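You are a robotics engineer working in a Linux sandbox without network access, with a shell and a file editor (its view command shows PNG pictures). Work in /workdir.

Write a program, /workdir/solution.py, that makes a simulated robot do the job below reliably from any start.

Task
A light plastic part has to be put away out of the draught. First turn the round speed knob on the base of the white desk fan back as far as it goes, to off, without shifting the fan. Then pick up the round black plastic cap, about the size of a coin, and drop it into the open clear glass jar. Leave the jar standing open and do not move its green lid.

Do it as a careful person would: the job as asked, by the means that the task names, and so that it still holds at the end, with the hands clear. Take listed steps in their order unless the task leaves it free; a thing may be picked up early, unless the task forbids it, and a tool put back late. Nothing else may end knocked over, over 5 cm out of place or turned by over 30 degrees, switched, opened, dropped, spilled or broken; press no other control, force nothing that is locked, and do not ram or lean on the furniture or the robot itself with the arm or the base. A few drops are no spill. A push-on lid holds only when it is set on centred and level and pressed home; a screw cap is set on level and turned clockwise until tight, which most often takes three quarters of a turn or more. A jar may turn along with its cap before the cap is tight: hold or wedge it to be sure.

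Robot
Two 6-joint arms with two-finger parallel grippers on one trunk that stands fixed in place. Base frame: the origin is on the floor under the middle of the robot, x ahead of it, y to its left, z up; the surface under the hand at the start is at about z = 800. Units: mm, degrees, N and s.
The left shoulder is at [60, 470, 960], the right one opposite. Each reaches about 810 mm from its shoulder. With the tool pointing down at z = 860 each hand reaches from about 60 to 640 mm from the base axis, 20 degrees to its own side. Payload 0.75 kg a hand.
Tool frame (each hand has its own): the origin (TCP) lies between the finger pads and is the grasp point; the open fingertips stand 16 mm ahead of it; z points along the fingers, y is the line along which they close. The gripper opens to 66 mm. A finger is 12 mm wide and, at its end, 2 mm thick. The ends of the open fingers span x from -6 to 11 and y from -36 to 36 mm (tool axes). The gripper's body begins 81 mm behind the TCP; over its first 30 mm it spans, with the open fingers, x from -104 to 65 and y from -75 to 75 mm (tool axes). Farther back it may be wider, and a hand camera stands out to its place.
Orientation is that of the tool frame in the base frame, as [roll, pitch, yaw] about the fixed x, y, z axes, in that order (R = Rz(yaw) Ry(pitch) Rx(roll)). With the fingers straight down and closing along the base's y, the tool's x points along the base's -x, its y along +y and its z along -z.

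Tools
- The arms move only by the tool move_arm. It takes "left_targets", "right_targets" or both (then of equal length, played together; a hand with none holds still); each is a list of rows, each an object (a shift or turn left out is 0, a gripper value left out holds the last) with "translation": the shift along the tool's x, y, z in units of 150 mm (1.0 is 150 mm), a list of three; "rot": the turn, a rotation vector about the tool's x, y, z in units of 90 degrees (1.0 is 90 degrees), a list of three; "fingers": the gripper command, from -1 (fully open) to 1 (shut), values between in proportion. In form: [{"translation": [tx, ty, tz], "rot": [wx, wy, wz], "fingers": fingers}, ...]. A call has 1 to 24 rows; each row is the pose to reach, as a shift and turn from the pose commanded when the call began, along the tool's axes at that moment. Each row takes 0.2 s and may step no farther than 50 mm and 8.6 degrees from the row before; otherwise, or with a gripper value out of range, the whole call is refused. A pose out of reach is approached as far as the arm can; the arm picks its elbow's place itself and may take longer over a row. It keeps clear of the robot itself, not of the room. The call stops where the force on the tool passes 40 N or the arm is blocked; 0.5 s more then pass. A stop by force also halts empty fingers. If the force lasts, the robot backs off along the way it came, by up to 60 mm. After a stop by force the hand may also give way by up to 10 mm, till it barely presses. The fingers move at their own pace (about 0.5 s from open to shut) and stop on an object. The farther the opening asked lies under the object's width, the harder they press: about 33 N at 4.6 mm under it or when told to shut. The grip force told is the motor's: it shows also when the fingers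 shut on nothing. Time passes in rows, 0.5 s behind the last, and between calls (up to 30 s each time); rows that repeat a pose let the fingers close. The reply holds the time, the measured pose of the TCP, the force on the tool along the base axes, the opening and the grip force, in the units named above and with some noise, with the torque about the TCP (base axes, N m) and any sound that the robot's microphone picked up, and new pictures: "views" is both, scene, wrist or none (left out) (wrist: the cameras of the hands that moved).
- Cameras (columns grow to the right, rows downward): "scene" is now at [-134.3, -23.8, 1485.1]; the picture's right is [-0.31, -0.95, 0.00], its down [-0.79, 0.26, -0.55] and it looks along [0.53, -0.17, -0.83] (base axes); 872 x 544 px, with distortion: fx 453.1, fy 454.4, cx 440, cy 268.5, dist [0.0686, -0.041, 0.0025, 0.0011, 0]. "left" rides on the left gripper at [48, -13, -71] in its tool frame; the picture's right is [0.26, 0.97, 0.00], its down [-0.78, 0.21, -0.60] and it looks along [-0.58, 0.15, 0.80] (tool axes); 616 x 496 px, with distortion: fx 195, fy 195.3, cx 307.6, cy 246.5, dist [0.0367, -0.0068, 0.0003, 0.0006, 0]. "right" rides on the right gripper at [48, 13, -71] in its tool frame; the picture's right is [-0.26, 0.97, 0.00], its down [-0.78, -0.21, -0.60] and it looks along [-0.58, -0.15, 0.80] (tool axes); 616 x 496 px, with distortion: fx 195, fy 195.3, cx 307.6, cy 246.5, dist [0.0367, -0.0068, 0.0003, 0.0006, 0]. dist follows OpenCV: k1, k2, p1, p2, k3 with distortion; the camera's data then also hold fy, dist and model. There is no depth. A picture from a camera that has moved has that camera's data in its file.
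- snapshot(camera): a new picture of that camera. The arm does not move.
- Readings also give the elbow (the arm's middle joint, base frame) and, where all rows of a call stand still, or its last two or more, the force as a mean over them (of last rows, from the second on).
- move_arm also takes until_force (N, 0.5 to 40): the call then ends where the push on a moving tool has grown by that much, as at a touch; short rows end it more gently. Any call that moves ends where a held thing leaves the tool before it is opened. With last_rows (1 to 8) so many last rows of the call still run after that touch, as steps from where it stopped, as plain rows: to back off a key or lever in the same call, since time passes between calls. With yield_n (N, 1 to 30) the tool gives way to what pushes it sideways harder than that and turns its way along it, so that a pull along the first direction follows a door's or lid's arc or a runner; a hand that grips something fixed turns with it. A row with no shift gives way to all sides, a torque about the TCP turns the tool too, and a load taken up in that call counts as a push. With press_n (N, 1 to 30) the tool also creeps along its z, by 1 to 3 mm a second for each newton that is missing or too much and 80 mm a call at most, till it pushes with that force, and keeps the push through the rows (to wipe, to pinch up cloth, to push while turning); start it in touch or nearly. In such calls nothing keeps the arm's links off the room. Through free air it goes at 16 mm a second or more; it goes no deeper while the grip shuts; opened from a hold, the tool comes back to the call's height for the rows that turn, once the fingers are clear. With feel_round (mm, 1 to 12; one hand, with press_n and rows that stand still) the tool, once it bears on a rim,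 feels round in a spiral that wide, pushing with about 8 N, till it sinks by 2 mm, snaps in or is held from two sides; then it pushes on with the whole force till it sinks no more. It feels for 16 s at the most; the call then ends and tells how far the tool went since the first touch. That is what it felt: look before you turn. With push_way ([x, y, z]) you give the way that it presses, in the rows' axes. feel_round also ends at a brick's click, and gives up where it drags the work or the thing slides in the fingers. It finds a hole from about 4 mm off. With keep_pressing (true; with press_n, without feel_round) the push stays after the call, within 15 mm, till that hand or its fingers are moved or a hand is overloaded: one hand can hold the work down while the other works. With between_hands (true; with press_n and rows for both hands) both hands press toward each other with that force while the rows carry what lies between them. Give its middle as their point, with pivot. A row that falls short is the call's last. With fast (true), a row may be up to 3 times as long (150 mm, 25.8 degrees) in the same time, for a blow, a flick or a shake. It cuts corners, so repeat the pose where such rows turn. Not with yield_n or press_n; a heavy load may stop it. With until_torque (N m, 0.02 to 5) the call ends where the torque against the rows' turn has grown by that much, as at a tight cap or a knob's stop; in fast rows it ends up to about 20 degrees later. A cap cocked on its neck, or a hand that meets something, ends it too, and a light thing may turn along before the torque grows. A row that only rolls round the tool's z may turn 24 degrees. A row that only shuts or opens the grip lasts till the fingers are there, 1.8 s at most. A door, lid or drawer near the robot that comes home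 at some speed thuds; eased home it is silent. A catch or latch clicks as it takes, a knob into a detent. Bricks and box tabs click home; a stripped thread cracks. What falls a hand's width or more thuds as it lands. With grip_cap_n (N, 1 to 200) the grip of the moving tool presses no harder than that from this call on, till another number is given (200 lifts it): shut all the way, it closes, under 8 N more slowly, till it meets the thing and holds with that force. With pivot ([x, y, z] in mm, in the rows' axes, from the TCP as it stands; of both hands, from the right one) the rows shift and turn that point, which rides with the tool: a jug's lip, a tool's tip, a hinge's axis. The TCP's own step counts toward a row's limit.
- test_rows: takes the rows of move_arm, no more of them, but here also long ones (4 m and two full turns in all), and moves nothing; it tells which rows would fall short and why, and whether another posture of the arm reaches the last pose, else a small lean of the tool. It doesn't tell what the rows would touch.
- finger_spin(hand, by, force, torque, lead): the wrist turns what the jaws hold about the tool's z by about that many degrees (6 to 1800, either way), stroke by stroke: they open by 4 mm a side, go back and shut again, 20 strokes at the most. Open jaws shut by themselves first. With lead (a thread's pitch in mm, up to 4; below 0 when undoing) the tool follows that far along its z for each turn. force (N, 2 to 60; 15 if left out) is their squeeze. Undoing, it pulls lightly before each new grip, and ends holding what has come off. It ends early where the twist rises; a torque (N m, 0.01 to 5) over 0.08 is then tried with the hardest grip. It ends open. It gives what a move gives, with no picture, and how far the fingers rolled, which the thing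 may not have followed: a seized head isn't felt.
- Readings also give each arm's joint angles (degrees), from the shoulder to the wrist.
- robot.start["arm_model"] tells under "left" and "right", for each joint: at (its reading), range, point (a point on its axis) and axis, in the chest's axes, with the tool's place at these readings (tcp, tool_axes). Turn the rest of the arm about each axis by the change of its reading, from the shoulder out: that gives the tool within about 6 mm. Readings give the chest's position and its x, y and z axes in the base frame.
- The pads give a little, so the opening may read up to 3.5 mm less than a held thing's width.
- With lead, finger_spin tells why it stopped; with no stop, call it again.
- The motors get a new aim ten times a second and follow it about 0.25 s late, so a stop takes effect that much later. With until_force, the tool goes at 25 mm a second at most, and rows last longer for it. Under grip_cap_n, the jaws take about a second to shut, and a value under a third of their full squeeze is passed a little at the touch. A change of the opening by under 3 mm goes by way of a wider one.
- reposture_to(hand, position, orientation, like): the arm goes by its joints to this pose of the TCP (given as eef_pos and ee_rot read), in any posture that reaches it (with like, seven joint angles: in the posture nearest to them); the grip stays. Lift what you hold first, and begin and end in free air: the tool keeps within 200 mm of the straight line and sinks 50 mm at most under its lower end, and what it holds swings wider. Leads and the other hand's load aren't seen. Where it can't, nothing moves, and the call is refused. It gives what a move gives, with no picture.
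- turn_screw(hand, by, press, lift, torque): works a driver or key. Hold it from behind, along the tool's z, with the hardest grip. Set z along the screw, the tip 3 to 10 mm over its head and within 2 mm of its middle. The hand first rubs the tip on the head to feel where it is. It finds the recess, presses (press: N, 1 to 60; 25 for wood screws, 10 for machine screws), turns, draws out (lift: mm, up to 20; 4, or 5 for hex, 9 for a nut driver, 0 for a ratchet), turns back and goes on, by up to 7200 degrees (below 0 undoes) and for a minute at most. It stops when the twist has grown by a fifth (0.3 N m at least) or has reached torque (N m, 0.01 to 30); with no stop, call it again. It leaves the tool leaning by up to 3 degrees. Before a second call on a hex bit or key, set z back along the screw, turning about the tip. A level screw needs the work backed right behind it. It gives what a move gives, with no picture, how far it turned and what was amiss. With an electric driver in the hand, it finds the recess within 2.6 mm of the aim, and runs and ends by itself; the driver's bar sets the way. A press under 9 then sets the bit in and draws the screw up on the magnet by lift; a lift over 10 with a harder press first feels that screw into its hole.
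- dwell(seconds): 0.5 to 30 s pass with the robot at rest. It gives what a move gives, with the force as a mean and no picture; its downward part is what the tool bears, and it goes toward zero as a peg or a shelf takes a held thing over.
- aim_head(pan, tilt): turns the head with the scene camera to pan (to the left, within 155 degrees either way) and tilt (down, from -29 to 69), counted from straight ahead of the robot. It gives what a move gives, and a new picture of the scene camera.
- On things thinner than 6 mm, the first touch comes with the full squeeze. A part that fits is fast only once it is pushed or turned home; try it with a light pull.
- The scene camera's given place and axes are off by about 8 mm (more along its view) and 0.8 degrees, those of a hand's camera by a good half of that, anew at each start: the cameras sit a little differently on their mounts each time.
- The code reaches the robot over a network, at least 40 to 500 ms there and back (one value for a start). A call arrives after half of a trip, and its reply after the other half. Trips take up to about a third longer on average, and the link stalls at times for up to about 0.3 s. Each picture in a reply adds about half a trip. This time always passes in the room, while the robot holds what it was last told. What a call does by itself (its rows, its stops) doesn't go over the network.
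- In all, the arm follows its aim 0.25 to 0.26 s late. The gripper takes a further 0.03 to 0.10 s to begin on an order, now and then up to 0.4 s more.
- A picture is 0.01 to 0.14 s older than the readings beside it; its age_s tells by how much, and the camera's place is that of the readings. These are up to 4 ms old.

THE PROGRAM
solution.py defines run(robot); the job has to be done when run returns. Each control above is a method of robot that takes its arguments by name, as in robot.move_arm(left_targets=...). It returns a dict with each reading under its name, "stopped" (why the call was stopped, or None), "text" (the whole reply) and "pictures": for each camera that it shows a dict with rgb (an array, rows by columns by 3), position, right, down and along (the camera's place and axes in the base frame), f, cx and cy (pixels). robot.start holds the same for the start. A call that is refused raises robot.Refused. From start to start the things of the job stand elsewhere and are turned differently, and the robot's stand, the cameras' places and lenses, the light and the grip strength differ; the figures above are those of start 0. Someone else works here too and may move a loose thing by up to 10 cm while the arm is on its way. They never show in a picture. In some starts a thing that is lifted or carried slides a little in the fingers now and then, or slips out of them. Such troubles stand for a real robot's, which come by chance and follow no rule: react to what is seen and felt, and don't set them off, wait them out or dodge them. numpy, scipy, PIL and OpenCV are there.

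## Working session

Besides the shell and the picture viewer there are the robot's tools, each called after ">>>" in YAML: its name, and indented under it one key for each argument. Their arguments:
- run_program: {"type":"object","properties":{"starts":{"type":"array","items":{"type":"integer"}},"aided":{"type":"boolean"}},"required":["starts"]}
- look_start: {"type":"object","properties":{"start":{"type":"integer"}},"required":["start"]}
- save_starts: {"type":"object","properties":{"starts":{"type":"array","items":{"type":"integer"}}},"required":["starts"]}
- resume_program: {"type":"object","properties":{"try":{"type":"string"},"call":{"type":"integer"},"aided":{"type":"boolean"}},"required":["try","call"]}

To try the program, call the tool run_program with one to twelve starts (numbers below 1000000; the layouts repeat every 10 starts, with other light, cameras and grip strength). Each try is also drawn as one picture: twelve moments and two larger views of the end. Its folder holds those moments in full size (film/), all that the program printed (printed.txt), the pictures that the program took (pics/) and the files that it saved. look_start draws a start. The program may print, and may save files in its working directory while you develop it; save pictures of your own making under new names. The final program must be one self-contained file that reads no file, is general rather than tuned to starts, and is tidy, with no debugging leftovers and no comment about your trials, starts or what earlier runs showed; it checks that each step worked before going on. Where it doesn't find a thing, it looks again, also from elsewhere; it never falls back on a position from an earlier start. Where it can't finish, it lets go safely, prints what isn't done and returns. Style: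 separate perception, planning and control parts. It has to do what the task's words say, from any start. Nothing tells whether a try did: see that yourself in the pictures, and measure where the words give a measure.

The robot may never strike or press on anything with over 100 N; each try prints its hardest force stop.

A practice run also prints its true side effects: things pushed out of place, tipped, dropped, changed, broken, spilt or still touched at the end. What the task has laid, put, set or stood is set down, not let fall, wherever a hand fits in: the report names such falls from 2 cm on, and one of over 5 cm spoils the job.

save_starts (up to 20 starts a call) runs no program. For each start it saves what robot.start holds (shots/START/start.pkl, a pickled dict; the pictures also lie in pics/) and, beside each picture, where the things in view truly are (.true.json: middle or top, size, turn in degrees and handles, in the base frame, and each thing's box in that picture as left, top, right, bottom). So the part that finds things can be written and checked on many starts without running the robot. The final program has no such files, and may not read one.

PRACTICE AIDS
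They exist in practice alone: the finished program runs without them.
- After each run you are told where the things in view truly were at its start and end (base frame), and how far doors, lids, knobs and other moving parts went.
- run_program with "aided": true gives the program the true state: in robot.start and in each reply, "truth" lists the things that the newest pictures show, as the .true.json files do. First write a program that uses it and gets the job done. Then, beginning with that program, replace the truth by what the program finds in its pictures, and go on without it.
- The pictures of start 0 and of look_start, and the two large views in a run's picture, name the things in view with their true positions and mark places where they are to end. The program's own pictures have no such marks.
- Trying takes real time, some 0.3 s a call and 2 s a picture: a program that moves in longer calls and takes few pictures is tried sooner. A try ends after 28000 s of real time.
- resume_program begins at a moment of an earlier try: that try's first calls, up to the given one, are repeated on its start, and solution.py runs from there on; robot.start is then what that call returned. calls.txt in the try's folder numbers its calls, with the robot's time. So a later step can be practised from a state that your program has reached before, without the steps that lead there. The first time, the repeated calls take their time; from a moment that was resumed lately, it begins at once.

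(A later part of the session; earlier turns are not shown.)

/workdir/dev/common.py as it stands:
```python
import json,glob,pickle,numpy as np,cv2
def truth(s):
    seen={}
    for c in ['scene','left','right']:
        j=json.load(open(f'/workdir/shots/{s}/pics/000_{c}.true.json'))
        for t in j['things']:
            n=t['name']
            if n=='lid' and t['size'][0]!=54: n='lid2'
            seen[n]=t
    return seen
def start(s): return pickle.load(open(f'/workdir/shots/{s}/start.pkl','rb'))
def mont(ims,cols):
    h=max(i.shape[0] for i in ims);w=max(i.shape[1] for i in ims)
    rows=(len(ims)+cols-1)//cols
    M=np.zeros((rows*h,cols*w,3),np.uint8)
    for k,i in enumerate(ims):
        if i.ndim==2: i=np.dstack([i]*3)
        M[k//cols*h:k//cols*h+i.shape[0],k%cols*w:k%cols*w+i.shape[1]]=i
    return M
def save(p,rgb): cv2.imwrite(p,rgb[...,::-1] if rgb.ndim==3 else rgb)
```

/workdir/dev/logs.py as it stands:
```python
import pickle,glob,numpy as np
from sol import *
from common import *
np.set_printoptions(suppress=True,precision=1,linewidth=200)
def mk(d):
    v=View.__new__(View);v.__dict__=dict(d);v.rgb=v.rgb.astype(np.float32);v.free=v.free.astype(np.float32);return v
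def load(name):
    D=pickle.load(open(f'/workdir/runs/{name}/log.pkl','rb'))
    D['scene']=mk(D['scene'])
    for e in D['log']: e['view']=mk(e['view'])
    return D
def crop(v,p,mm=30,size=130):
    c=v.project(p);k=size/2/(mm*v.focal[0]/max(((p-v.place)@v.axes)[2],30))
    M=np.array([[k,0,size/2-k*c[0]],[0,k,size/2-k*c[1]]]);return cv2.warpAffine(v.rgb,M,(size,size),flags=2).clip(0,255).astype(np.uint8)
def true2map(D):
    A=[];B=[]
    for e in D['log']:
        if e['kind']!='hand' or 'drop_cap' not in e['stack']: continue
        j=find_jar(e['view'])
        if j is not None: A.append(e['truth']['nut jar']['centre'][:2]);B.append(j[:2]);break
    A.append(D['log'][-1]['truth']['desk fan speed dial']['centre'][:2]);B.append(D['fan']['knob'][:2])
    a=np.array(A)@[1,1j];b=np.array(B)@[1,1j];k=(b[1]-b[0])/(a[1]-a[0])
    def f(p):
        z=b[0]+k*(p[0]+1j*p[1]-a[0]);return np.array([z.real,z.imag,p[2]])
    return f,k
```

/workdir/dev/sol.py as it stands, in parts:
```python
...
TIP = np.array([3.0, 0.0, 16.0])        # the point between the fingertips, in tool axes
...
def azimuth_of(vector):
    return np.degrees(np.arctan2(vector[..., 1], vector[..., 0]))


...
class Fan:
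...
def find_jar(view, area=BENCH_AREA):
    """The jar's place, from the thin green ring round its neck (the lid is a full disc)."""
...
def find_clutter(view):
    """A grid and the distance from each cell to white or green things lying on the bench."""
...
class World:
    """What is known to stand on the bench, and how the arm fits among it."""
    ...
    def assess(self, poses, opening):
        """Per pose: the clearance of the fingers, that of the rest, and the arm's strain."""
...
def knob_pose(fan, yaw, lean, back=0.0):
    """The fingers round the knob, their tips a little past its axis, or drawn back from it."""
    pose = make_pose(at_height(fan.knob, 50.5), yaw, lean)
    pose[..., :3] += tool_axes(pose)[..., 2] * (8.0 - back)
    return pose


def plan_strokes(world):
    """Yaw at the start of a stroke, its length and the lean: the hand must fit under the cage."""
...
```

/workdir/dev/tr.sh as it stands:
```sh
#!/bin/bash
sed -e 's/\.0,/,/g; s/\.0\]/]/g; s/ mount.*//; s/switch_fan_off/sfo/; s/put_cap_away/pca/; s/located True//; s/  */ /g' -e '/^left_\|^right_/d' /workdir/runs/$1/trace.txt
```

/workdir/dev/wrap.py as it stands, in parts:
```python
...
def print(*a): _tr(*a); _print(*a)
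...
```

View /workdir/runs/008_start1/film.png

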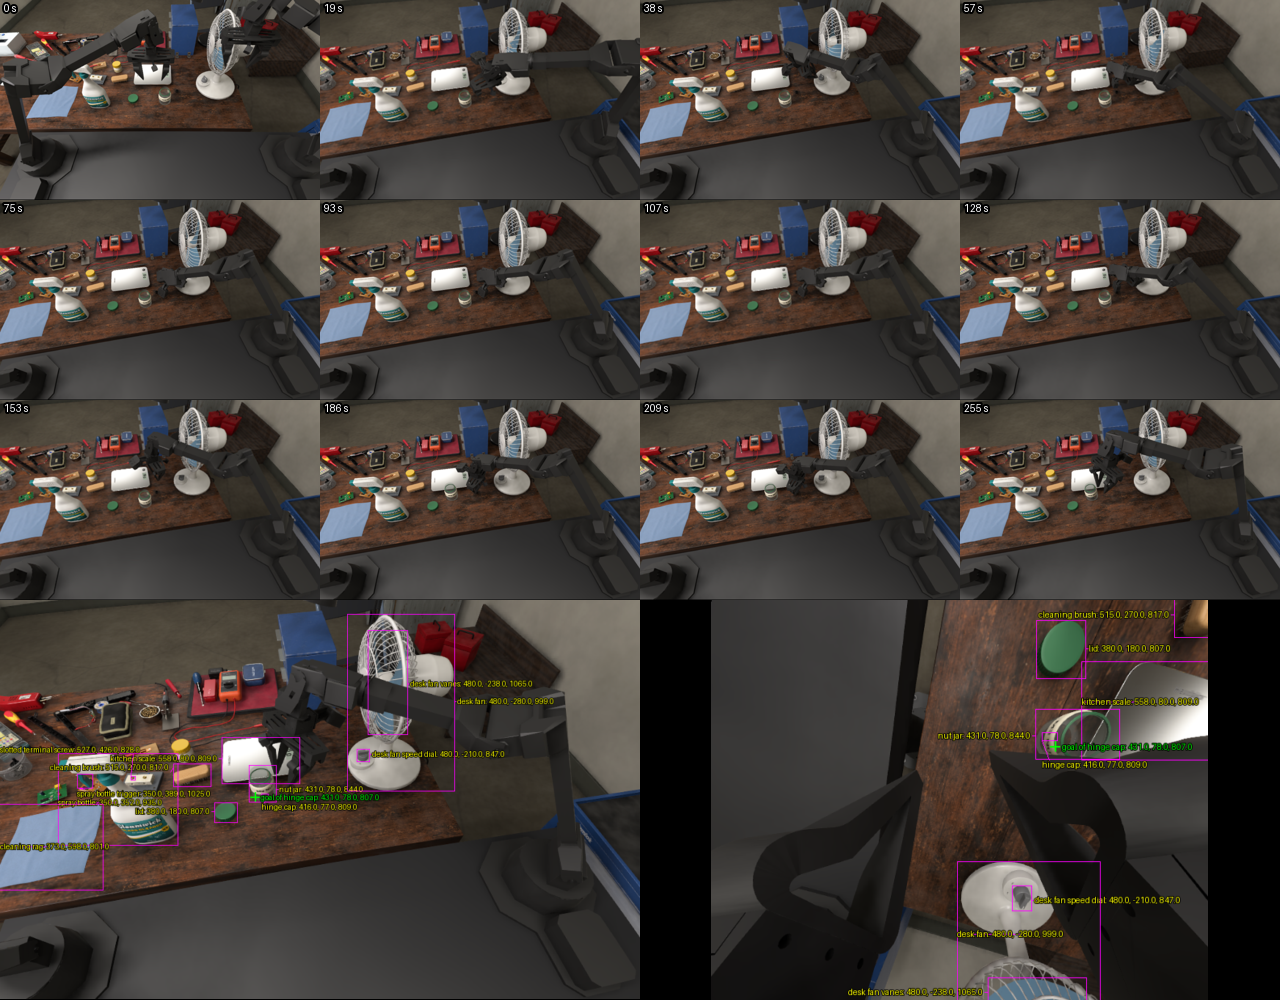

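>>> run_program:
  starts: [20,21,22,23,24,25,26,27,28,29]
  aided: true

```text
start 20: the program ran to its end; ended at 233 s after 119 calls; force stops 0; side effects: none; picture: runs/009_start20/film.png
truly, at the start (base frame, mm): desk fan speed dial middle [480.0, -260.0, 847.0], turned to 80.0 degrees (shut 0.0, open 120.0); hinge cap middle [407.0, -102.0, 805.0], turned 173.0 degrees; nut jar middle [293.0, -2.0, 844.0], turned 135.0 degrees; desk fan vanes middle [480.0, -288.0, 1065.0], turned to 19265.4 degrees (shut 0.0, open 180.0); desk fan middle [480.0, -330.0, 999.0], turned 180.0 degrees; lid middle [380.0, 130.0, 807.0], turned -90.0 degrees; spray bottle trigger middle [350.0, 339.0, 1025.0], turned to -0.0 degrees (shut 0.0, open 20.0); spray bottle middle [350.0, 303.0, 935.0], turned -90.0 degrees; kitchen scale middle [558.0, 30.0, 809.0], turned 0.0 degrees; cleaning brush middle [515.0, 220.0, 817.0], turned -78.0 degrees; kitchen scale tare button middle [613.0, -56.0, 819.0], slid to -0.0 (shut 0.0, open 2.0); lid middle [610.0, 250.0, 847.0], turned -120.0 degrees
truly, at the end (base frame, mm): desk fan speed dial middle [480.0, -260.0, 847.0], turned to -0.0 degrees (shut 0.0, open 120.0); hinge cap middle [285.0, -20.0, 812.0], turned 130.0 degrees; nut jar middle [293.0, -2.0, 844.0], turned 135.0 degrees; spray bottle trigger middle [350.0, 339.0, 1025.0], turned to -0.0 degrees (shut 0.0, open 20.0); lid middle [380.0, 130.0, 807.0], turned -90.0 degrees; desk fan vanes middle [480.0, -288.0, 1065.0], turned to 239940.1 degrees (shut 0.0, open 180.0); kitchen scale middle [558.0, 30.0, 809.0], turned 0.0 degrees; spray bottle middle [350.0, 303.0, 935.0], turned -90.0 degrees; desk fan middle [480.0, -330.0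, 999.0], turned -180.0 degrees; kitchen scale tare button middle [613.0, -56.0, 819.0], slid to -0.0 (shut 0.0, open 2.0); cleaning brush middle [515.0, 220.0, 817.0], turned -78.0 degrees; cleaning rag middle [373.0, 548.0, 801.0], its own corners [[266.0, 645.0, 801.0], [274.0, 447.0, 801.0], [473.0, 455.0, 801.0], [465.0, 652.0, 801.0]], 100% lying open; test probe middle [677.0, -47.0, 806.0], turned -95.0 degrees
truly, parts that move: desk fan speed dial turns from 0 (shut) to 120 (open) degrees: 80 at the start, -0 to 80.1 on the way, -0 at the end; desk fan vanes turns from 0 (shut) to 180 (open) degrees: 19265.4 at the start, 19265.4 to 239940 on the way, 239940 at the end; spray bottle trigger turns from 0 (shut) to 20 (open) degrees: -0 at the start, -0 to -0 on the way, -0 at the end; kitchen scale tare button slides from 0 (shut) to 2 (open) mm: -0 at the start, -0 to -0 on the way, -0 at the end; top right small parts cabinet drawer slides from 0 (shut) to 117 (open) mm: 0 at the start, 0 to 0 on the way, 0 at the end; middle right small parts cabinet drawer slides from 0 (shut) to 117 (open) mm: 0 at the start, 0 to 0 on the way, 0 at the end; bottom right small parts cabinet drawer slides from 0 (shut) to 117 (open) mm: 0 at the start, 0 to 0 on the way, 0 at the end; desk lamp switch slides from 0 (shut) to 2 (open) mm: -0 at the start, -0 to -0 on the way, -0 at the end
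The knob is at its stop, 0 mm from where it was first seen.
Trying again, because the cap is not where it was seen.
The cap lies in the jar.

start 21: the simulator could not run this start; take another

start 22: the program ran to its end; ended at 207 s after 96 calls; force stops 0; side effects: none; picture: runs/009_start22/film.png
truly, at the start (base frame, mm): desk fan speed dial middle [480.0, -260.0, 847.0], turned to 80.0 degrees (shut 0.0, open 120.0); hinge cap middle [409.0, -166.0, 805.0], turned 172.0 degrees; nut jar middle [346.0, -53.0, 844.0], turned -65.0 degrees; desk fan vanes middle [480.0, -288.0, 1065.0], turned to 18911.3 degrees (shut 0.0, open 180.0); lid middle [380.0, 130.0, 807.0], turned -90.0 degrees; desk fan middle [480.0, -330.0, 999.0], turned 180.0 degrees; spray bottle trigger middle [350.0, 339.0, 1025.0], turned to -0.0 degrees (shut 0.0, open 20.0); spray bottle middle [350.0, 302.0, 935.0], turned -90.0 degrees; kitchen scale middle [558.0, 30.0, 809.0], turned 0.0 degrees; cleaning brush middle [515.0, 220.0, 817.0], turned -78.0 degrees; kitchen scale tare button middle [613.0, -56.0, 819.0], slid to -0.0 (shut 0.0, open 2.0); lid middle [610.0, 250.0, 847.0], turned -120.0 degrees
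truly, at the end (base frame, mm): desk fan speed dial middle [480.0, -260.0, 847.0], turned to -0.0 degrees (shut 0.0, open 120.0); hinge cap middle [347.0, -53.0, 809.0], turned 171.0 degrees; nut jar middle [346.0, -53.0, 844.0], turned -65.0 degrees; spray bottle trigger middle [350.0, 339.0, 1025.0], turned to -0.0 degrees (shut 0.0, open 20.0); lid middle [380.0, 130.0, 807.0], turned -90.0 degrees; desk fan vanes middle [480.0, -288.0, 1065.0], turned to 237469.1 degrees (shut 0.0, open 180.0); kitchen scale middle [558.0, 30.0, 809.0], turned 0.0 degrees; spray bottle middle [350.0, 302.0, 935.0], turned -90.0 degrees; desk fan middle [480.0, -330.0, 999.0], turned -180.0 degrees; kitchen scale tare button middle [613.0, -56.0, 819.0], slid to -0.0 (shut 0.0, open 2.0); cleaning brush middle [515.0, 220.0, 817.0], turned -78.0 degrees; cleaning rag middle [373.0, 548.0, 801.0], its own corners [[266.0, 645.0, 801.0], [274.0, 447.0, 801.0], [473.0, 455.0, 801.0], [465.0, 652.0, 801.0]], 100% lying open; test probe middle [677.0, -47.0, 806.0], turned -95.0 degrees
truly, parts that move: desk fan speed dial turns from 0 (shut) to 120 (open) degrees: 80 at the start, -0 to 80.6 on the way, -0 at the end; desk fan vanes turns from 0 (shut) to 180 (open) degrees: 18911.3 at the start, 18911.3 to 237469 on the way, 237469 at the end; spray bottle trigger turns from 0 (shut) to 20 (open) degrees: -0 at the start, -0 to -0 on the way, -0 at the end; kitchen scale tare button slides from 0 (shut) to 2 (open) mm: -0 at the start, -0 to -0 on the way, -0 at the end; middle right small parts cabinet drawer slides from 0 (shut) to 117 (open) mm: 0 at the start, 0 to 0 on the way, 0 at the end; top right small parts cabinet drawer slides from 0 (shut) to 117 (open) mm: 0 at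 the start, 0 to 0 on the way, 0 at the end; bottom right small parts cabinet drawer slides from 0 (shut) to 117 (open) mm: 0 at the start, 0 to 0 on the way, 0 at the end; desk lamp switch slides from 0 (shut) to 2 (open) mm: -0 at the start, -0 to -0 on the way, -0 at the end
The knob is at its stop, 0 mm from where it was first seen.
The cap lies in the jar.

start 23: the program ran to its end; ended at 212 s after 112 calls; force stops 0; side effects: none; picture: runs/009_start23/film.png
truly, at the start (base frame, mm): desk fan speed dial middle [480.0, -210.0, 847.0], turned to 80.0 degrees (shut 0.0, open 120.0); hinge cap middle [416.0, -7.0, 805.0], turned -62.0 degrees; nut jar middle [302.0, -29.0, 844.0], turned -161.0 degrees; desk fan vanes middle [480.0, -238.0, 1065.0], turned to 19847.2 degrees (shut 0.0, open 180.0); desk fan middle [480.0, -280.0, 999.0], turned 180.0 degrees; lid middle [380.0, 180.0, 807.0], turned -90.0 degrees; spray bottle trigger middle [350.0, 389.0, 1025.0], turned to -0.0 degrees (shut 0.0, open 20.0); spray bottle middle [350.0, 352.0, 935.0], turned -90.0 degrees; kitchen scale middle [558.0, 80.0, 809.0], turned 0.0 degrees; cleaning brush middle [515.0, 270.0, 817.0], turned -78.0 degrees; kitchen scale tare button middle [613.0, -6.0, 819.0], slid to -0.0 (shut 0.0, open 2.0)
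truly, at the end (base frame, mm): desk fan speed dial middle [480.0, -210.0, 847.0], turned to -0.0 degrees (shut 0.0, open 120.0); hinge cap middle [295.0, -44.0, 809.0], turned -65.0 degrees; nut jar middle [302.0, -29.0, 844.0], turned -161.0 degrees; spray bottle trigger middle [350.0, 389.0, 1025.0], turned to -0.0 degrees (shut 0.0, open 20.0); desk fan vanes middle [480.0, -238.0, 1065.0], turned to 252090.7 degrees (shut 0.0, open 180.0); desk fan middle [480.0, -280.0, 999.0], turned 180.0 degrees; lid middle [380.0, 180.0, 807.0], turned -90.0 degrees; kitchen scale middle [558.0, 80.0, 809.0], turned 0.0 degrees; kitchen scale tare button middle [613.0, -6.0, 819.0], slid to -0.0 (shut 0.0, open 2.0); spray bottle middle [350.0, 352.0, 935.0], turned -90.0 degrees; test probe middle [677.0, 3.0, 806.0], turned -95.0 degrees; cleaning brush middle [515.0, 270.0, 817.0], turned -78.0 degrees; cleaning rag middle [373.0, 598.0, 801.0], its own corners [[266.0, 695.0, 801.0], [274.0, 497.0, 801.0], [473.0, 505.0, 801.0], [465.0, 702.0, 801.0]], 100% lying open; test probe middle [716.0, 43.0, 806.0], turned -86.0 degrees
truly, parts that move: desk fan speed dial turns from 0 (shut) to 120 (open) degrees: 80 at the start, -0 to 80.5 on the way, -0 at the end; desk fan vanes turns from 0 (shut) to 180 (open) degrees: 19847.2 at the start, 19847.2 to 252091 on the way, 252091 at the end; spray bottle trigger turns from 0 (shut) to 20 (open) degrees: -0 at the start, -0 to -0 on the way, -0 at the end; kitchen scale tare button slides from 0 (shut) to 2 (open) mm: -0 at the start, -0 to -0 on the way, -0 at the end; slotted terminal screw turns from 0 (shut) to 340 (open) degrees: 0 at the start, 0 to 0 on the way, 0 at the end; middle right small parts cabinet drawer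 slides from 0 (shut) to 117 (open) mm: 0 at the start, 0 to 0 on the way, 0 at the end; top right small parts cabinet drawer slides from 0 (shut) to 117 (open) mm: 0 at the start, 0 to 0 on the way, 0 at the end; bottom right small parts cabinet drawer slides from 0 (shut) to 117 (open) mm: 0 at the start, 0 to 0 on the way, 0 at the end
The knob is at its stop, 0 mm from where it was first seen.
The cap lies in the jar.

start 24: the program ran to its end; ended at 210 s after 103 calls; force stops 0; side effects: none; picture: runs/009_start24/film.png
truly, at the start (base frame, mm): desk fan speed dial middle [480.0, -260.0, 847.0], turned to 80.0 degrees (shut 0.0, open 120.0); hinge cap middle [340.0, -132.0, 805.0], turned -63.0 degrees; nut jar middle [386.0, -43.0, 844.0], turned 146.0 degrees; desk fan vanes middle [480.0, -288.0, 1065.0], turned to 18607.8 degrees (shut 0.0, open 180.0); lid middle [380.0, 130.0, 807.0], turned -90.0 degrees; spray bottle trigger middle [350.0, 339.0, 1025.0], turned to -0.0 degrees (shut 0.0, open 20.0); spray bottle middle [350.0, 302.0, 935.0], turned -90.0 degrees; desk fan middle [480.0, -330.0, 999.0], turned 180.0 degrees; kitchen scale middle [558.0, 30.0, 809.0], turned 0.0 degrees; cleaning brush middle [515.0, 220.0, 817.0], turned -78.0 degrees; kitchen scale tare button middle [613.0, -56.0, 819.0], slid to -0.0 (shut 0.0, open 2.0); lid middle [610.0, 250.0, 847.0], turned -120.0 degrees
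truly, at the end (base frame, mm): desk fan speed dial middle [480.0, -260.0, 847.0], turned to -0.0 degrees (shut 0.0, open 120.0); hinge cap middle [390.0, -40.0, 809.0], turned -82.0 degrees; nut jar middle [386.0, -43.0, 844.0], turned 146.0 degrees; desk fan vanes middle [480.0, -288.0, 1065.0], turned to 233689.5 degrees (shut 0.0, open 180.0); spray bottle trigger middle [350.0, 339.0, 1025.0], turned to -0.0 degrees (shut 0.0, open 20.0); desk fan middle [480.0, -330.0, 999.0], turned -180.0 degrees; kitchen scale middle [558.0, 30.0, 809.0], turned 0.0 degrees; kitchen scale tare button middle [613.0, -56.0, 819.0], slid to -0.0 (shut 0.0, open 2.0); lid middle [380.0, 130.0, 807.0], turned -90.0 degrees; test probe middle [677.0, -47.0, 806.0], turned -95.0 degrees; spray bottle middle [350.0, 302.0, 935.0], turned -90.0 degrees; test probe middle [716.0, -7.0, 806.0], turned -86.0 degrees; cleaning brush middle [515.0, 220.0, 817.0], turned -78.0 degrees; cleaning rag middle [373.0, 548.0, 801.0], its own corners [[266.0, 645.0, 801.0], [274.0, 447.0, 801.0], [473.0, 455.0, 801.0], [465.0, 652.0, 801.0]], 100% lying open; top right small parts cabinet drawer middle [818.0, -155.0, 960.0], slid to 0.0 (shut 0.0, open 117.0); middle right small parts cabinet drawer middle [818.0, -155.0, 893.0], slid to 0.0 (shut 0.0, open 117.0)
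truly, parts that move: desk fan speed dial turns from 0 (shut) to 120 (open) degrees: 80 at the start, -0 to 80 on the way, -0 at the end; desk fan vanes turns from 0 (shut) to 180 (open) degrees: 18607.8 at the start, 18607.8 to 233690 on the way, 233690 at the end; spray bottle trigger turns from 0 (shut) to 20 (open) degrees: -0 at the start, -0 to -0 on the way, -0 at the end; kitchen scale tare button slides from 0 (shut) to 2 (open) mm: -0 at the start, -0 to -0 on the way, -0 at the end; middle right small parts cabinet drawer slides from 0 (shut) to 117 (open) mm: 0 at the start, 0 to 0 on the way, 0 at the end; top right small parts cabinet drawer slides from 0 (shut) to 117 (open) mm: 0 at the start, 0 to 0 on the way, 0 at the end; bottom right small parts cabinet drawer slides from 0 (shut) to 117 (open) mm: 0 at the start, 0 to 0 on the way, 0 at the end; desk lamp switch slides from 0 (shut) to 2 (open) mm: -0 at the start, -0 to -0 on the way, -0 at the end
The knob is at its stop, 0 mm from where it was first seen.
The cap lies in the jar.

start 25: the program ran to its end; ended at 220 s after 116 calls; force stops 0; side effects: none; picture: runs/009_start25/film.png
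truly, at the start (base frame, mm): desk fan speed dial middle [530.0, -310.0, 847.0], turned to 80.0 degrees (shut 0.0, open 120.0); hinge cap middle [342.0, -127.0, 805.0], turned -144.0 degrees; nut jar middle [433.0, -111.0, 844.0], turned -69.0 degrees; desk fan vanes middle [530.0, -338.0, 1065.0], turned to 18709.0 degrees (shut 0.0, open 180.0); desk fan middle [530.0, -380.0, 999.0], turned 180.0 degrees; spray bottle trigger middle [400.0, 289.0, 1025.0], turned to -0.0 degrees (shut 0.0, open 20.0); lid middle [430.0, 80.0, 807.0], turned -90.0 degrees; spray bottle middle [400.0, 253.0, 935.0], turned -90.0 degrees; cleaning brush middle [565.0, 170.0, 817.0], turned -78.0 degrees; kitchen scale middle [608.0, -20.0, 809.0], turned 0.0 degrees; spares drawer middle [473.0, 80.0, 680.0], slid to 0.0 (shut 0.0, open 300.0)
truly, at the end (base frame, mm): desk fan speed dial middle [530.0, -310.0, 847.0], turned to -0.0 degrees (shut 0.0, open 120.0); hinge cap middle [432.0, -110.0, 809.0], turned -150.0 degrees; nut jar middle [432.0, -110.0, 844.0], turned -71.0 degrees; desk fan vanes middle [530.0, -338.0, 1065.0], turned to 231066.4 degrees (shut 0.0, open 180.0); desk fan middle [530.0, -380.0, 999.0], turned 180.0 degrees; kitchen scale middle [608.0, -20.0, 809.0], turned 0.0 degrees; kitchen scale tare button middle [663.0, -106.0, 819.0], slid to -0.0 (shut 0.0, open 2.0); spray bottle trigger middle [400.0, 289.0, 1025.0], turned to -0.0 degrees (shut 0.0, open 20.0); lid middle [430.0, 80.0, 807.0], turned -90.0 degrees; test probe middle [727.0, -97.0, 806.0], turned -95.0 degrees; cleaning brush middle [565.0, 170.0, 817.0], turned -78.0 degrees; test probe middle [766.0, -57.0, 806.0], turned -86.0 degrees; spray bottle middle [400.0, 253.0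, 935.0], turned -90.0 degrees; spares drawer middle [473.0, 80.0, 680.0], slid to 0.0 (shut 0.0, open 300.0); top right small parts cabinet drawer middle [868.0, -205.0, 960.0], slid to 0.0 (shut 0.0, open 117.0); cleaning rag middle [423.0, 498.0, 801.0], its own corners [[316.0, 595.0, 801.0], [324.0, 397.0, 801.0], [523.0, 405.0, 801.0], [515.0, 602.0, 801.0]], 100% lying open
truly, parts that move: desk fan speed dial turns from 0 (shut) to 120 (open) degrees: 80 at the start, -0 to 80.1 on the way, -0 at the end; desk fan vanes turns from 0 (shut) to 180 (open) degrees: 18709 at the start, 18709 to 231066 on the way, 231066 at the end; spray bottle trigger turns from 0 (shut) to 20 (open) degrees: -0 at the start, -0 to -0 on the way, -0 at the end; spares drawer slides from 0 (shut) to 300 (open) mm: 0 at the start, 0 to 0 on the way, 0 at the end; kitchen scale tare button slides from 0 (shut) to 2 (open) mm: -0 at the start, -0 to -0 on the way, -0 at the end; top right small parts cabinet drawer slides from 0 (shut) to 117 (open) mm: 0 at the start, 0 to 0 on the way, 0 at the end; middle right small parts cabinet drawer slides from 0 (shut) to 117 (open) mm: 0 at the start, 0 to 0 on the way, 0 at the end; bottom right small parts cabinet drawer slides from 0 (shut) to 117 (open) mm: 0 at the start, 0 to 0 on the way, 0 at the end
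Trying again, because a move ended early (out of reach).
The knob is at its stop, 0 mm from where it was first seen.
The cap lies in the jar.

start 26: the program ran to its end; ended at 221 s after 119 calls; force stops 0; side effects: none; picture: runs/009_start26/film.png
truly, at the start (base frame, mm): desk fan speed dial middle [480.0, -210.0, 847.0], turned to 80.0 degrees (shut 0.0, open 120.0); hinge cap middle [382.0, -45.0, 805.0], turned 116.0 degrees; nut jar middle [313.0, -39.0, 844.0], turned -121.0 degrees; desk fan vanes middle [480.0, -238.0, 1065.0], turned to 19796.6 degrees (shut 0.0, open 180.0); desk fan middle [480.0, -280.0, 999.0], turned 180.0 degrees; lid middle [380.0, 180.0, 807.0], turned -90.0 degrees; spray bottle trigger middle [350.0, 389.0, 1025.0], turned to -0.0 degrees (shut 0.0, open 20.0); spray bottle middle [350.0, 352.0, 935.0], turned -90.0 degrees; kitchen scale middle [558.0, 80.0, 809.0], turned 0.0 degrees; cleaning brush middle [515.0, 270.0, 817.0], turned -78.0 degrees; kitchen scale tare button middle [613.0, -6.0, 819.0], slid to -0.0 (shut 0.0, open 2.0)
truly, at the end (base frame, mm): desk fan speed dial middle [480.0, -210.0, 847.0], turned to -0.0 degrees (shut 0.0, open 120.0); hinge cap middle [298.0, -40.0, 811.0], turned -115.0 degrees; nut jar middle [313.0, -39.0, 844.0], turned -121.0 degrees; spray bottle trigger middle [350.0, 389.0, 1025.0], turned to -0.0 degrees (shut 0.0, open 20.0); desk fan vanes middle [480.0, -238.0, 1065.0], turned to 248460.9 degrees (shut 0.0, open 180.0); desk fan middle [480.0, -280.0, 999.0], turned 180.0 degrees; lid middle [380.0, 180.0, 807.0], turned -90.0 degrees; kitchen scale middle [558.0, 80.0, 809.0], turned 0.0 degrees; kitchen scale tare button middle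 [613.0, -6.0, 819.0], slid to -0.0 (shut 0.0, open 2.0); spray bottle middle [350.0, 352.0, 935.0], turned -90.0 degrees; test probe middle [677.0, 3.0, 806.0], turned -95.0 degrees; cleaning brush middle [515.0, 270.0, 817.0], turned -78.0 degrees; cleaning rag middle [373.0, 598.0, 801.0], its own corners [[266.0, 695.0, 801.0], [274.0, 497.0, 801.0], [473.0, 505.0, 801.0], [465.0, 702.0, 801.0]], 100% lying open; test probe middle [716.0, 43.0, 806.0], turned -86.0 degrees; slotted terminal screw middle [527.0, 426.0, 828.0], turned to 0.0 degrees (shut 0.0, open 340.0)
truly, parts that move: desk fan speed dial turns from 0 (shut) to 120 (open) degrees: 80 at the start, -0 to 83.6 on the way, -0 at the end; desk fan vanes turns from 0 (shut) to 180 (open) degrees: 19796.6 at the start, 19796.6 to 248461 on the way, 248461 at the end; spray bottle trigger turns from 0 (shut) to 20 (open) degrees: -0 at the start, -0 to -0 on the way, -0 at the end; kitchen scale tare button slides from 0 (shut) to 2 (open) mm: -0 at the start, -0 to -0 on the way, -0 at the end; cross-head terminal screw turns from 0 (shut) to 340 (open) degrees: 0 at the start, 0 to 0 on the way, 0 at the end; slotted terminal screw turns from 0 (shut) to 340 (open) degrees: 0 at the start, 0 to 0 on the way, 0 at the end; middle right small parts cabinet drawer slides from 0 (shut) to 117 (open) mm: 0 at the start, 0 to 0 on the way, 0 at the end; top right small parts cabinet drawer slides from 0 (shut) to 117 (open) mm: 0 at the start, 0 to 0 on the way, 0 at the end
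The knob is at its stop, 0 mm from where it was first seen.
Trying again, because the cap is not where it was seen.
The cap lies in the jar.

start 27: the simulator could not run this start; take another

start 28: the program ran to its end; ended at 196 s after 102 calls; force stops 0; side effects: none; picture: runs/009_start28/film.png
truly, at the start (base frame, mm): desk fan speed dial middle [530.0, -260.0, 847.0], turned to 80.0 degrees (shut 0.0, open 120.0); hinge cap middle [420.0, -185.0, 805.0], turned 138.0 degrees; nut jar middle [391.0, -92.0, 844.0], turned -59.0 degrees; desk fan vanes middle [530.0, -288.0, 1065.0], turned to 18481.3 degrees (shut 0.0, open 180.0); lid middle [430.0, 130.0, 807.0], turned -90.0 degrees; spray bottle middle [400.0, 302.0, 935.0], turned -90.0 degrees; desk fan middle [530.0, -330.0, 999.0], turned 180.0 degrees; kitchen scale middle [608.0, 30.0, 809.0], turned 0.0 degrees; cleaning brush middle [565.0, 220.0, 817.0], turned -78.0 degrees; spares drawer middle [473.0, 130.0, 680.0], slid to 0.0 (shut 0.0, open 300.0)
truly, at the end (base frame, mm): desk fan speed dial middle [530.0, -260.0, 847.0], turned to -0.0 degrees (shut 0.0, open 120.0); hinge cap middle [390.0, -92.0, 809.0], turned 140.0 degrees; nut jar middle [391.0, -92.0, 844.0], turned -59.0 degrees; spray bottle trigger middle [400.0, 339.0, 1025.0], turned to -0.0 degrees (shut 0.0, open 20.0); lid middle [430.0, 130.0, 807.0], turned -90.0 degrees; desk fan vanes middle [530.0, -288.0, 1065.0], turned to 231772.1 degrees (shut 0.0, open 180.0); kitchen scale middle [608.0, 30.0, 809.0], turned 0.0 degrees; spray bottle middle [400.0, 302.0, 935.0], turned -90.0 degrees; desk fan middle [530.0, -330.0, 999.0], turned 180.0 degrees; kitchen scale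 tare button middle [663.0, -56.0, 819.0], slid to -0.0 (shut 0.0, open 2.0); cleaning brush middle [565.0, 220.0, 817.0], turned -78.0 degrees; spares drawer middle [473.0, 130.0, 680.0], slid to 0.0 (shut 0.0, open 300.0); cleaning rag middle [423.0, 548.0, 801.0], its own corners [[316.0, 645.0, 801.0], [324.0, 447.0, 801.0], [523.0, 455.0, 801.0], [515.0, 652.0, 801.0]], 100% lying open; test probe middle [727.0, -47.0, 806.0], turned -95.0 degrees
truly, parts that move: desk fan speed dial turns from 0 (shut) to 120 (open) degrees: 80 at the start, -0 to 80.4 on the way, -0 at the end; desk fan vanes turns from 0 (shut) to 180 (open) degrees: 18481.3 at the start, 18481.3 to 231772 on the way, 231772 at the end; spares drawer slides from 0 (shut) to 300 (open) mm: 0 at the start, 0 to 0 on the way, 0 at the end; spray bottle trigger turns from 0 (shut) to 20 (open) degrees: -0 at the start, -0 to -0 on the way, -0 at the end; kitchen scale tare button slides from 0 (shut) to 2 (open) mm: -0 at the start, -0 to -0 on the way, -0 at the end; top right small parts cabinet drawer slides from 0 (shut) to 117 (open) mm: 0 at the start, 0 to 0 on the way, 0 at the end; middle right small parts cabinet drawer slides from 0 (shut) to 117 (open) mm: 0 at the start, 0 to 0 on the way, 0 at the end; bottom right small parts cabinet drawer slides from 0 (shut) to 117 (open) mm: 0 at the start, 0 to 0 on the way, 0 at the end
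The knob is at its stop, 0 mm from where it was first seen.
The cap lies in the jar.

start 29: the simulator could not run this start; take another
```

```bash
cd /workdir/dev; cat > ev.py <<'E'
import sys,re
# prints only the calls at which the true state changed, messages and stops
for run in sys.argv[1:]:
    print('==',run);last=None
    for l in open(f'/workdir/runs/{run}/trace.txt'):
        l=l.rstrip().replace('.0,',',').replace('.0]',']')
        m=re.match(r'(\d+) t=(\S+) (\S*) .*F (\[.*?\]|None)(.*)\| knob (\[.*?\]) (\S+) cap (\[.*?\]|None) (\S+) jar (\[.*?\]|None)',l)
        if m:
            st=(m[6],m[8],m[9],m[10])
            if (last and st!=last and not (st[0]==last[0] and st[3]==last[3] and 'drop' in m[3] and 'set_f' not in m[3])) or m[5].strip() not in('','click'): print(m[1],m[3][-45:],m[5].strip(),*st)
            last=st
        elif not re.match(r'\d+ t=|     (look|lead|knob|jar|cap|path)|left_|right_|world|time|chest|head',l): print(l[:250])
E
python ev.py 009_start2{0,2,3,4,5,6,8} 008_start7; ls ../runs/009_start21 2>&1
```

```text
== 009_start20
The knob is at its stop, 0 mm from where it was first seen.
82 attempt>pick>settle>move>lead>follow  [480, -260, 847] [449, -54, 805] 0 [293, -2, 844]
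Trying again, because the cap is not where it was seen.
105 attempt>pick>set_fingers  [480, -260, 847] [448, -55, 806] 2 [293, -2, 844]
106 attempt>pick>settle>move>lead>follow  [480, -260, 847] [445, -58, 914] 2 [293, -2, 844]
114 attempt>drop>set_fingers  [480, -260, 847] [285, -20, 812] 90 [293, -2, 844]
The cap lies in the jar.
== 009_start22
The knob is at its stop, 0 mm from where it was first seen.
83 attempt>pick>set_fingers  [480, -260, 847] [408, -166, 805] 0 [346, -53, 844]
84 attempt>pick>settle>move>lead>follow  [480, -260, 847] [406, -166, 920] 1 [346, -53, 844]
91 attempt>drop>set_fingers  [480, -260, 847] [347, -54, 811] 1 [346, -53, 844]
The cap lies in the jar.
== 009_start23
The knob is at its stop, 0 mm from where it was first seen.
99 attempt>pick>set_fingers  [480, -210, 847] [417, -8, 805] 0 [302, -29, 844]
100 attempt>pick>settle>move>lead>follow  [480, -210, 847] [416, -7, 915] 0 [302, -29, 844]
107 attempt>drop>set_fingers thud [480, -210, 847] [295, -44, 809] 0 [302, -29, 844]
The cap lies in the jar.
== 009_start24
The knob is at its stop, 0 mm from where it was first seen.
90 attempt>pick>set_fingers  [480, -260, 847] [340, -131, 805] 0 [386, -43, 844]
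91 attempt>pick>settle>move>lead>follow  [480, -260, 847] [338, -132, 922] 1 [386, -43, 844]
98 attempt>drop>set_fingers  [480, -260, 847] [390, -40, 809] 0 [386, -43, 844]
The cap lies in the jar.
== 009_start25
     TEXT time: 1.3
left hand out of reach, approached as far as the arm can: row 3 (row 3: joint 5 at its end (1 is at the sho
Trying again, because a move ended early (out of reach).
75 attempt>read_knob>look>look>picture  [530, -310, 847] [342, -127, 805] 0 [432, -111, 844]
The knob is at its stop, 0 mm from where it was first seen.
77 attempt>search>travel>move>lead>follow  [530, -310, 847] [342, -127, 805] 0 [432, -110, 844]
103 attempt>pick>set_fingers  [530, -310, 847] [343, -127, 806] 0 [432, -110, 844]
104 attempt>pick>settle>move>lead>follow  [530, -310, 847] [342, -128, 919] 1 [432, -110, 844]
111 attempt>drop>set_fingers  [530, -310, 847] [432, -110, 809] 0 [432, -110, 844]
The cap lies in the jar.
== 009_start26
The knob is at its stop, 0 mm from where it was first seen.
87 attempt>pick>settle>move>lead>follow  [480, -210, 847] [403, -27, 805] 0 [313, -39, 844]
88 attempt>pick>look>look>picture  [480, -210, 847] [432, -2, 805] 0 [313, -39, 844]
Trying again, because the cap is not where it was seen.
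105 attempt>pick>set_fingers  [480, -210, 847] [435, -4, 805] 0 [313, -39, 844]
106 attempt>pick>settle>move>lead>follow  [480, -210, 847] [430, -3, 915] 0 [313, -39, 844]
114 attempt>drop>set_fingers  [480, -210, 847] [298, -40, 811] 130 [313, -39, 844]
The cap lies in the jar.
== 009_start28
The knob is at its stop, 0 mm from where it was first seen.
89 attempt>pick>set_fingers  [530, -260, 847] [419, -186, 805] 0 [391, -92, 844]
90 attempt>pick>settle>move>lead>follow  [530, -260, 847] [419, -188, 922] 0 [391, -92, 844]
97 attempt>drop>set_fingers thud [530, -260, 847] [390, -92, 809] 0 [391, -92, 844]
The cap lies in the jar.
== 008_start7
The knob is at its stop, 0 mm from where it was first seen.
103 attempt>pick>set_fingers  [530, -210, 847] [477, -8, 805] 1 [397, 79, 844]
104 attempt>pick>settle>move>lead>follow  [530, -210, 847] [478, -13, 914] 1 [397, 79, 844]
112 attempt>drop>set_fingers  [530, -210, 847] [391, 83, 809] 0 [397, 79, 844]
The cap lies in the jar.
ls: cannot access '../runs/009_start21': No such file or directory
```

>>> save_starts:
  starts: [21,27,29]

```text
start 21: the simulator could not run this start; take another
start 27: the simulator could not run this start; take another
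start 29: the simulator could not run this start; take another
```

```bash
cd /workdir/dev; sed -n 1,8p ../runs/009_start25/trace.txt | cut -c1-420; ./tr.sh 009_start25 | sed 's/| knob.*jar/jar/' | cut -c1-170 | awk '/^(6[5-9]|7[0-9]) /{p=1} /^80 /{p=0} p||/path/'; python - <<'E'
from common import *
for s in range(20):
    try: st=start(s)
    except: continue
    print(s,st['left_eef_pos'],st['left_ee_rot'],st['left_joint angles'],st['right_eef_pos'])
print([(j['at'],j['range']) for j in st['arm_model']['left']['joints']] if 'joints' in st['arm_model']['left'] else st['arm_model']['left'])
E
```

```text
1 t=1.3 clear_the_view>follow 17 [336.2, -349.7, 1130.4] w 66.0 F [-0.7, -0.4, -3.2]   | knob [530.0, -310.0, 847.0] 80.0 cap [342.0, -127.0, 805.0] 0 jar [433.0, -111.0, 844.0]
     TEXT time: 1.3
left_eef_pos: [255.6, 29.0, 1122.9]
left_ee_rot: [179.5, -0.2, -180.0]
left_wrist_force: [6.6, -13.6, 2.3]
left_ft_torque: [-0.3, -0.14, -0.01]
left_grip_width: 66.0
left_grip_force: 0.0
 path [ 197.2 -397.5 1085.5 0. 0.1] -> [ 347.8 -129.4 950. 0. -20. ] 2 min 57 44 0.0 cpu 0.0
 path [ 347.3 -131. 947.1 -2. -18.9] -> [ 518.8 -293.3 858.7 110.1 54. ] 5 min 11 -5 0.9 cpu 2.8
 path [ 519.4 -292.6 860.5 110.2 53.8] -> [ 523.8 -307.8 847.1 102.1 55. ] 2 min 5 -6 0.0 cpu 0.0
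65 t=120.2 attempt>centre>settle>move>lead>follow 1 [527.8, -296.4, 853.9] w 50.1 F [19.8, 14.9, -5.7] jar [433, -111, 844]
66 t=121.4 attempt>centre>settle>move>lead>follow 1 [528.1, -297.5, 855.9] w 50.1 F [1, 1.2, -6.8] jar [433, -111, 844]
67 t=122.3 attempt>centre>read_knob>look>look>picture 1 [528.2, -297.4, 856.3] w 50.1 F [3.8, 2.5, -6.1] jar [433, -111, 844]
 look 28 pose [ 525.3 -309.2 847.2 101.9 54.7] offset [-6.3 2.5 -2.1] twist [-0.7 -0.6 -1.5]
 jar None
68 t=None attempt>centre>read_knob>look>look_from_head 0 None w None F None jar [433, -111, 844]
 jar [ 425.2 -107. 873.5]
 knob (array([ 523.4, -302.2, 848. ]), 0.0)
69 t=127.6 attempt>stroke>set_fingers 1 [527.7, -297.4, 857.8] w 29.9 F [-8.8, -8.3, -0.2] jar [433, -111, 844]
70 t=129.2 attempt>stroke>swing>move>lead>follow 4 [525.3, -296.9, 857.4] w 30.1 F [13.5, 12.9, -0.6] jar [433, -111, 844]
 lead [ 2.1 2.4 11.6] [ 0.8 -1.1 1. ]
71 t=130.4 attempt>stroke>set_fingers 1 [525.8, -296.4, 856.2] w 50.1 F [12.1, 9.9, -5] jar [433, -111, 844]
72 t=131.3 attempt>read_knob>look>look>picture 1 [525.8, -296.4, 856.3] w 50.1 F [11.6, 8.9, -5.7] jar [433, -111, 844]
 look 30 pose [ 526.6 -308.1 847.3 114.8 54.7] offset [-5.7 1.5 -1.9] twist [-0.5 -0.9 -1.6]
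 jar None
73 t=None attempt>read_knob>look>look_from_head 0 None w None F None jar [433, -111, 844]
 jar [ 425.6 -107.4 873.5]
 knob (array([ 522.8, -302.4, 848. ]), 0.5)
 path [ 526.6 -308.1 847.3 114.8 54.7] -> [ 517.4 -292.3 858.5 118.1 55. ] 2 min 4 -7 0.0 cpu 0.0
74 t=135.1 attempt>travel>move>lead>follow 2 [515.7, -280.6, 867.1] w 50.1 F [15.7, 12.5, -6.1] jar [433, -111, 844]
 lead [ 1.1 2.3 14. ] [ 1.1 -1.1 0.6]
75 t=136.0 attempt>read_knob>look>look>picture 1 [515.5, -280.4, 867.3] w 50.1 F [12.7, 10.5, -5.8] jar [432, -111, 844]
 look 32 pose [ 517.2 -292. 858.3 118.3 55.2] offset [-5.5 1.3 -2.1] twist [-0.5 -1. -1.5]
 jar None
76 t=None attempt>read_knob>look>look_from_head 0 None w None F None jar [432, -111, 844]
 jar [ 425.2 -107. 873.5]
 knob (array([ 522.8, -303.1, 848. ]), 3.0)
The knob is at its stop, 0 mm from where it was first seen.
 cap [ 334.5 -123.3 805. ] 0.91 1.65
 path [ 517.2 -292. 858.3 118.3 55.2] -> [ 396.5 -133.3 950. 30. 20. ] 5 min 12 -7 0.8 cpu 2.2
77 t=147.3 attempt>search>travel>move>lead>follow 24 [452.1, -192.8, 953.9] w 50.1 F [-20.2, -18.5, -5.3] jar [432, -110, 844]
 lead [-0.9 1.9 -0.3] [0.6 0.1 0.1]
78 t=152.3 attempt>search>travel>move>lead>follow 21 [408.6, -129.8, 965.9] w 50.1 F [-20.4, -20.3, -5.8] jar [432, -110, 844]
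 lead [-0.1 2.3 -0.4] [ 0.8 -0.2 -0.1]
79 t=153.3 attempt>search>look>look>picture 1 [408.7, -129.6, 965.9] w 50.1 F [-19.4, -18.4, -5.8] jar [432, -110, 844]
 look 34 pose [ 397.1 -132.8 950. 31. 23. ] offset [-4.3 1.1 -2. ] twist [-1.9 1.3 -0.6]
 jar [ 424.4 -106.6 873.5]
 cap [ 337.5 -123.3 805. ] 1.11 1.42
 path [ 397.7 -131.6 949.7 31. 22.8] -> [ 337.5 -123.3 917. 13.8 0. ] 2 min 57 89 5.9 cpu 0.0
 path [ 334.6 -124.4 916.1 13.9 0.2] -> [ 423.6 -108.6 927.2 14.7 0. ] 2 min 36 78 0.0 cpu 0.0
 path [ 421.7 -109.1 916.1 14.8 1. ] -> [ 458. -140.9 915. -30.2 0. ] 5 min 28 67 0.1 cpu 2.3
 path [ 457.7 -143.2 913.7 -30.5 0. ] -> [ 456.5 -133.3 1000. -30. 0. ] 2 min 31 64 0.8 cpu 0.0
0 [285.0, 57.9, 1073.1] [179.3, -0.2, 180.0] [61.4, 24.6, 0.0, 52.9, -0.1, 103.3, 61.4] [275.3, -222.8, 1075.1]
1 [284.8, 55.7, 1073.4] [179.4, -0.4, 179.9] [61.5, 25.1, 0.0, 52.0, 0.1, 103.6, 61.4] [276.5, -222.1, 1138.2]
2 [289.9, 20.6, 1072.6] [179.2, -0.3, 179.9] [62.9, 37.0, 0.0, 31.9, -0.1, 112.0, 62.8] [272.7, -226.7, 1074.9]
3 [284.8, 58.1, 1073.3] [179.4, -0.3, -180.0] [61.4, 24.5, 0.0, 53.0, 0.0, 103.2, 61.3] [298.5, -191.2, 1131.0]
4 [396.5, 469.8, 1100.6] [-180.0, -0.5, -180.0] [0.0, -3.6, 0.0, 86.5, 0.0, 97.7, 0.0] [333.2, -374.9, 1104.9]
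5 [397.1, 469.7, 1134.8] [-180.0, -0.5, -179.8] [0.1, -2.3, 0.0, 78.3, 0.0, 104.6, 0.2] [301.8, -290.0, 1138.5]
6 [281.5, 70.4, 1072.5] [179.2, -0.4, -180.0] [61.0, 21.4, 0.0, 58.1, 0.0, 101.4, 60.9] [335.6, -292.2, 1136.2]
7 [269.9, 107.0, 1073.9] [179.4, -0.3, 179.9] [60.0, 12.6, 0.0, 70.9, 0.0, 97.2, 59.8] [308.5, -173.7, 1098.4]
8 [397.5, 470.1, 1130.8] [-180.0, -0.6, 179.9] [-0.1, -2.3, 0.0, 79.2, 0.0, 103.8, -0.2] [322.0, -268.2, 1134.7]
9 [396.2, 470.1, 1036.4] [180.0, -0.6, 179.9] [-0.1, -3.8, 0.0, 99.0, 0.0, 85.4, -0.2] [285.2, -306.0, 1178.9]
10 [289.8, 23.5, 1072.8] [179.2, -0.2, -180.0] [62.8, 35.7, 0.0, 34.2, -0.1, 111.0, 62.7] [306.7, -285.1, 1161.2]
11 [287.6, 37.2, 1072.9] [179.4, -0.4, 179.9] [62.2, 30.6, 0.0, 42.9, 0.1, 107.2, 62.1] [291.6, -201.8, 1126.8]
12 [397.0, 470.9, 1120.6] [180.0, -0.5, -180.0] [-0.1, -2.9, 0.0, 81.8, 0.0, 101.6, -0.2] [323.3, -265.8, 1124.8]
13 [282.6, 65.9, 1073.3] [179.5, -0.5, 179.9] [61.1, 22.5, 0.0, 56.3, 0.2, 102.0, 61.0] [282.8, -212.8, 1075.2]
14 [396.5, 469.8, 1102.5] [-180.0, -0.6, -180.0] [0.0, -3.5, 0.0, 86.0, 0.0, 98.2, 0.0] [403.4, -394.6, 1106.8]
15 [397.2, 469.7, 1138.7] [179.9, -0.6, -179.9] [0.1, -2.0, 0.0, 77.2, -0.1, 105.4, 0.2] [362.1, -430.5, 1143.0]
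16 [290.1, 17.4, 1071.7] [179.2, -0.4, 180.0] [63.1, 38.4, 0.0, 29.5, 0.0, 113.1, 63.0] [289.2, -205.5, 1109.5]
18 [290.3, 8.0, 1072.1] [179.2, -0.4, 179.9] [63.5, 45.9, 0.0, 14.9, 0.1, 120.0, 63.4] [275.2, -316.1, 1182.7]
19 [288.9, 26.1, 1072.6] [179.3, -0.4, 179.8] [62.7, 34.5, 0.0, 36.3, 0.1, 110.0, 62.5] [312.0, -279.2, 1173.6]
{'at': [62.69, 34.47, 0.01, 36.33, 0.12, 110.04, 62.52], 'range': [[-175.0, 175.0], [-104.0, 70.0], [0.0, 0.0], [2.0, 178.0], [-175.0, 175.0], [-105.0, 126.0], [-175.0, 175.0]], 'point': [[60.0, 470.0, -48.1], [60.0, 470.0, 0.0], [60.0, 470.0, 0.0], [160.4, 275.5, 213.6], [247.1, 107.7, 279.4], [290.4, 23.8, 312.3], [289.5, 25.0, 207.6]], 'axis': [[0.0, 0.0, -1.0], [0.8886, 0.4587, 0.0], [0.0, 0.0, 0.0], [0.8886, 0.4587, 0.0], [-0.4332, 0.8391, -0.3289], [0.8889, 0.4581, -0.002], [0.0085, -0.0121, 0.9999]], 'slides': [False, False, False, False, False, False, False], 'tcp': [288.8, 26.2, 112.6], 'tool_axes': [[-1.0, 0.0029, 0.0077], [0.003, 0.9999, 0.0121], [-0.0077, 0.0121, -0.9999]]}
```

```bash
cd /workdir/dev; cat > t24.py <<'E'
from logs import *
import sys
for n in sys.argv[1:]:
    D=load(n)
    e=[e for e in D['log'] if 'read_knob' in e['stack'] and e['kind']=='head'][-1]
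    W=World(Fan(**D['fan']),find_jar(e['view']),find_clutter(D['scene']))
    h=[e for e in D['log'] if 'read_knob' in e['stack'] and e['kind']=='hand'][-1]
    W.arm_offset=h['frame'][0]-h['reading'][0]-h['reading'][1]@TIP
    T=e['truth'];d=np.array(T['nut jar']['centre'][:2])-T['desk fan speed dial']['centre'][:2];m=(W.jar-W.fan.knob)[:2]
    y,L,le=plan_strokes(W)
    print(n,'heading',round(W.fan.heading,1),'maprot',round(azimuth_of(m)-azimuth_of(d),1),'scale',round(np.linalg.norm(m)/np.linalg.norm(d),3),'strokes',round(y),L,le,W.assess(knob_pose(W.fan,np.array([y,y+L/2,y+L]),le),50)[1:],W.assess(knob_pose(W.fan,np.array([y,y+L/2,y+L]),le,22),50)[1],h['mount']+TIP)
E
python t24.py 008_start{1,7} 009_start2{0,2,3,4,5,6,8}
```

```text
008_start1 heading 91.4 maprot -0.0 scale 1.009 strokes 95 32.0 53.0 (array([16.5, 16.5, 11. ]), array([1., 0., 0.])) [25.  22.1 18.7] [ 44.2  14.  -73.7]
008_start7 heading 91.5 maprot -0.0 scale 0.994 strokes 112 24.0 54.0 (array([13.8, 13.8,  9.5]), array([0.8, 0. , 0. ])) [26.7 22.9 15.5] [ 49.2  11.5 -69.8]
009_start20 heading 91.4 maprot 0.3 scale 1.009 strokes 89 32.0 53.0 (array([16.3, 16.5, 13.2]), array([0.3, 0. , 0. ])) [21.4 29.2 22. ] [ 54.8  16.  -75.5]
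009_start22 heading 92.1 maprot 0.4 scale 1.001 strokes 88 32.0 53.0 (array([16.5, 16.5, 14. ]), array([0.5, 0. , 0. ])) [22.5 29.7 21.1] [ 51.8  17.8 -76.5]
009_start23 heading 91.3 maprot -0.1 scale 1.023 strokes 93 32.0 53.0 (array([16.3, 16.5, 11.7]), array([0.8, 0. , 0. ])) [24.4 27.6 19.8] [ 43.2  13.3 -68.3]
009_start24 heading 90.9 maprot -0.3 scale 1.006 strokes 89 32.0 53.0 (array([15.5, 16.5, 13.2]), array([0.4, 0. , 0. ])) [21.  14.6 14.1] [ 43.7  14.7 -69.2]
009_start25 heading 92.1 maprot 0.3 scale 0.988 strokes 94 32.0 54.0 (array([13.8, 11.8, 13.3]), array([0.2, 0. , 0. ])) [20.  -5.2 -1. ] [ 53.5  14.5 -76.2]
009_start26 heading 91.1 maprot 0.5 scale 1.012 strokes 95 32.0 53.0 (array([16.5, 16.5, 11. ]), array([0.9, 0. , 0. ])) [24.5 26.7 18.1] [ 50.   12.7 -73. ]
009_start28 heading 91.3 maprot -0.6 scale 1.003 strokes 97 32.0 53.0 (array([16.5, 16.2, 10.2]), array([0.9, 0. , 0. ])) [27.2 11.8 -5.5] [ 51.5  13.5 -75. ]
```

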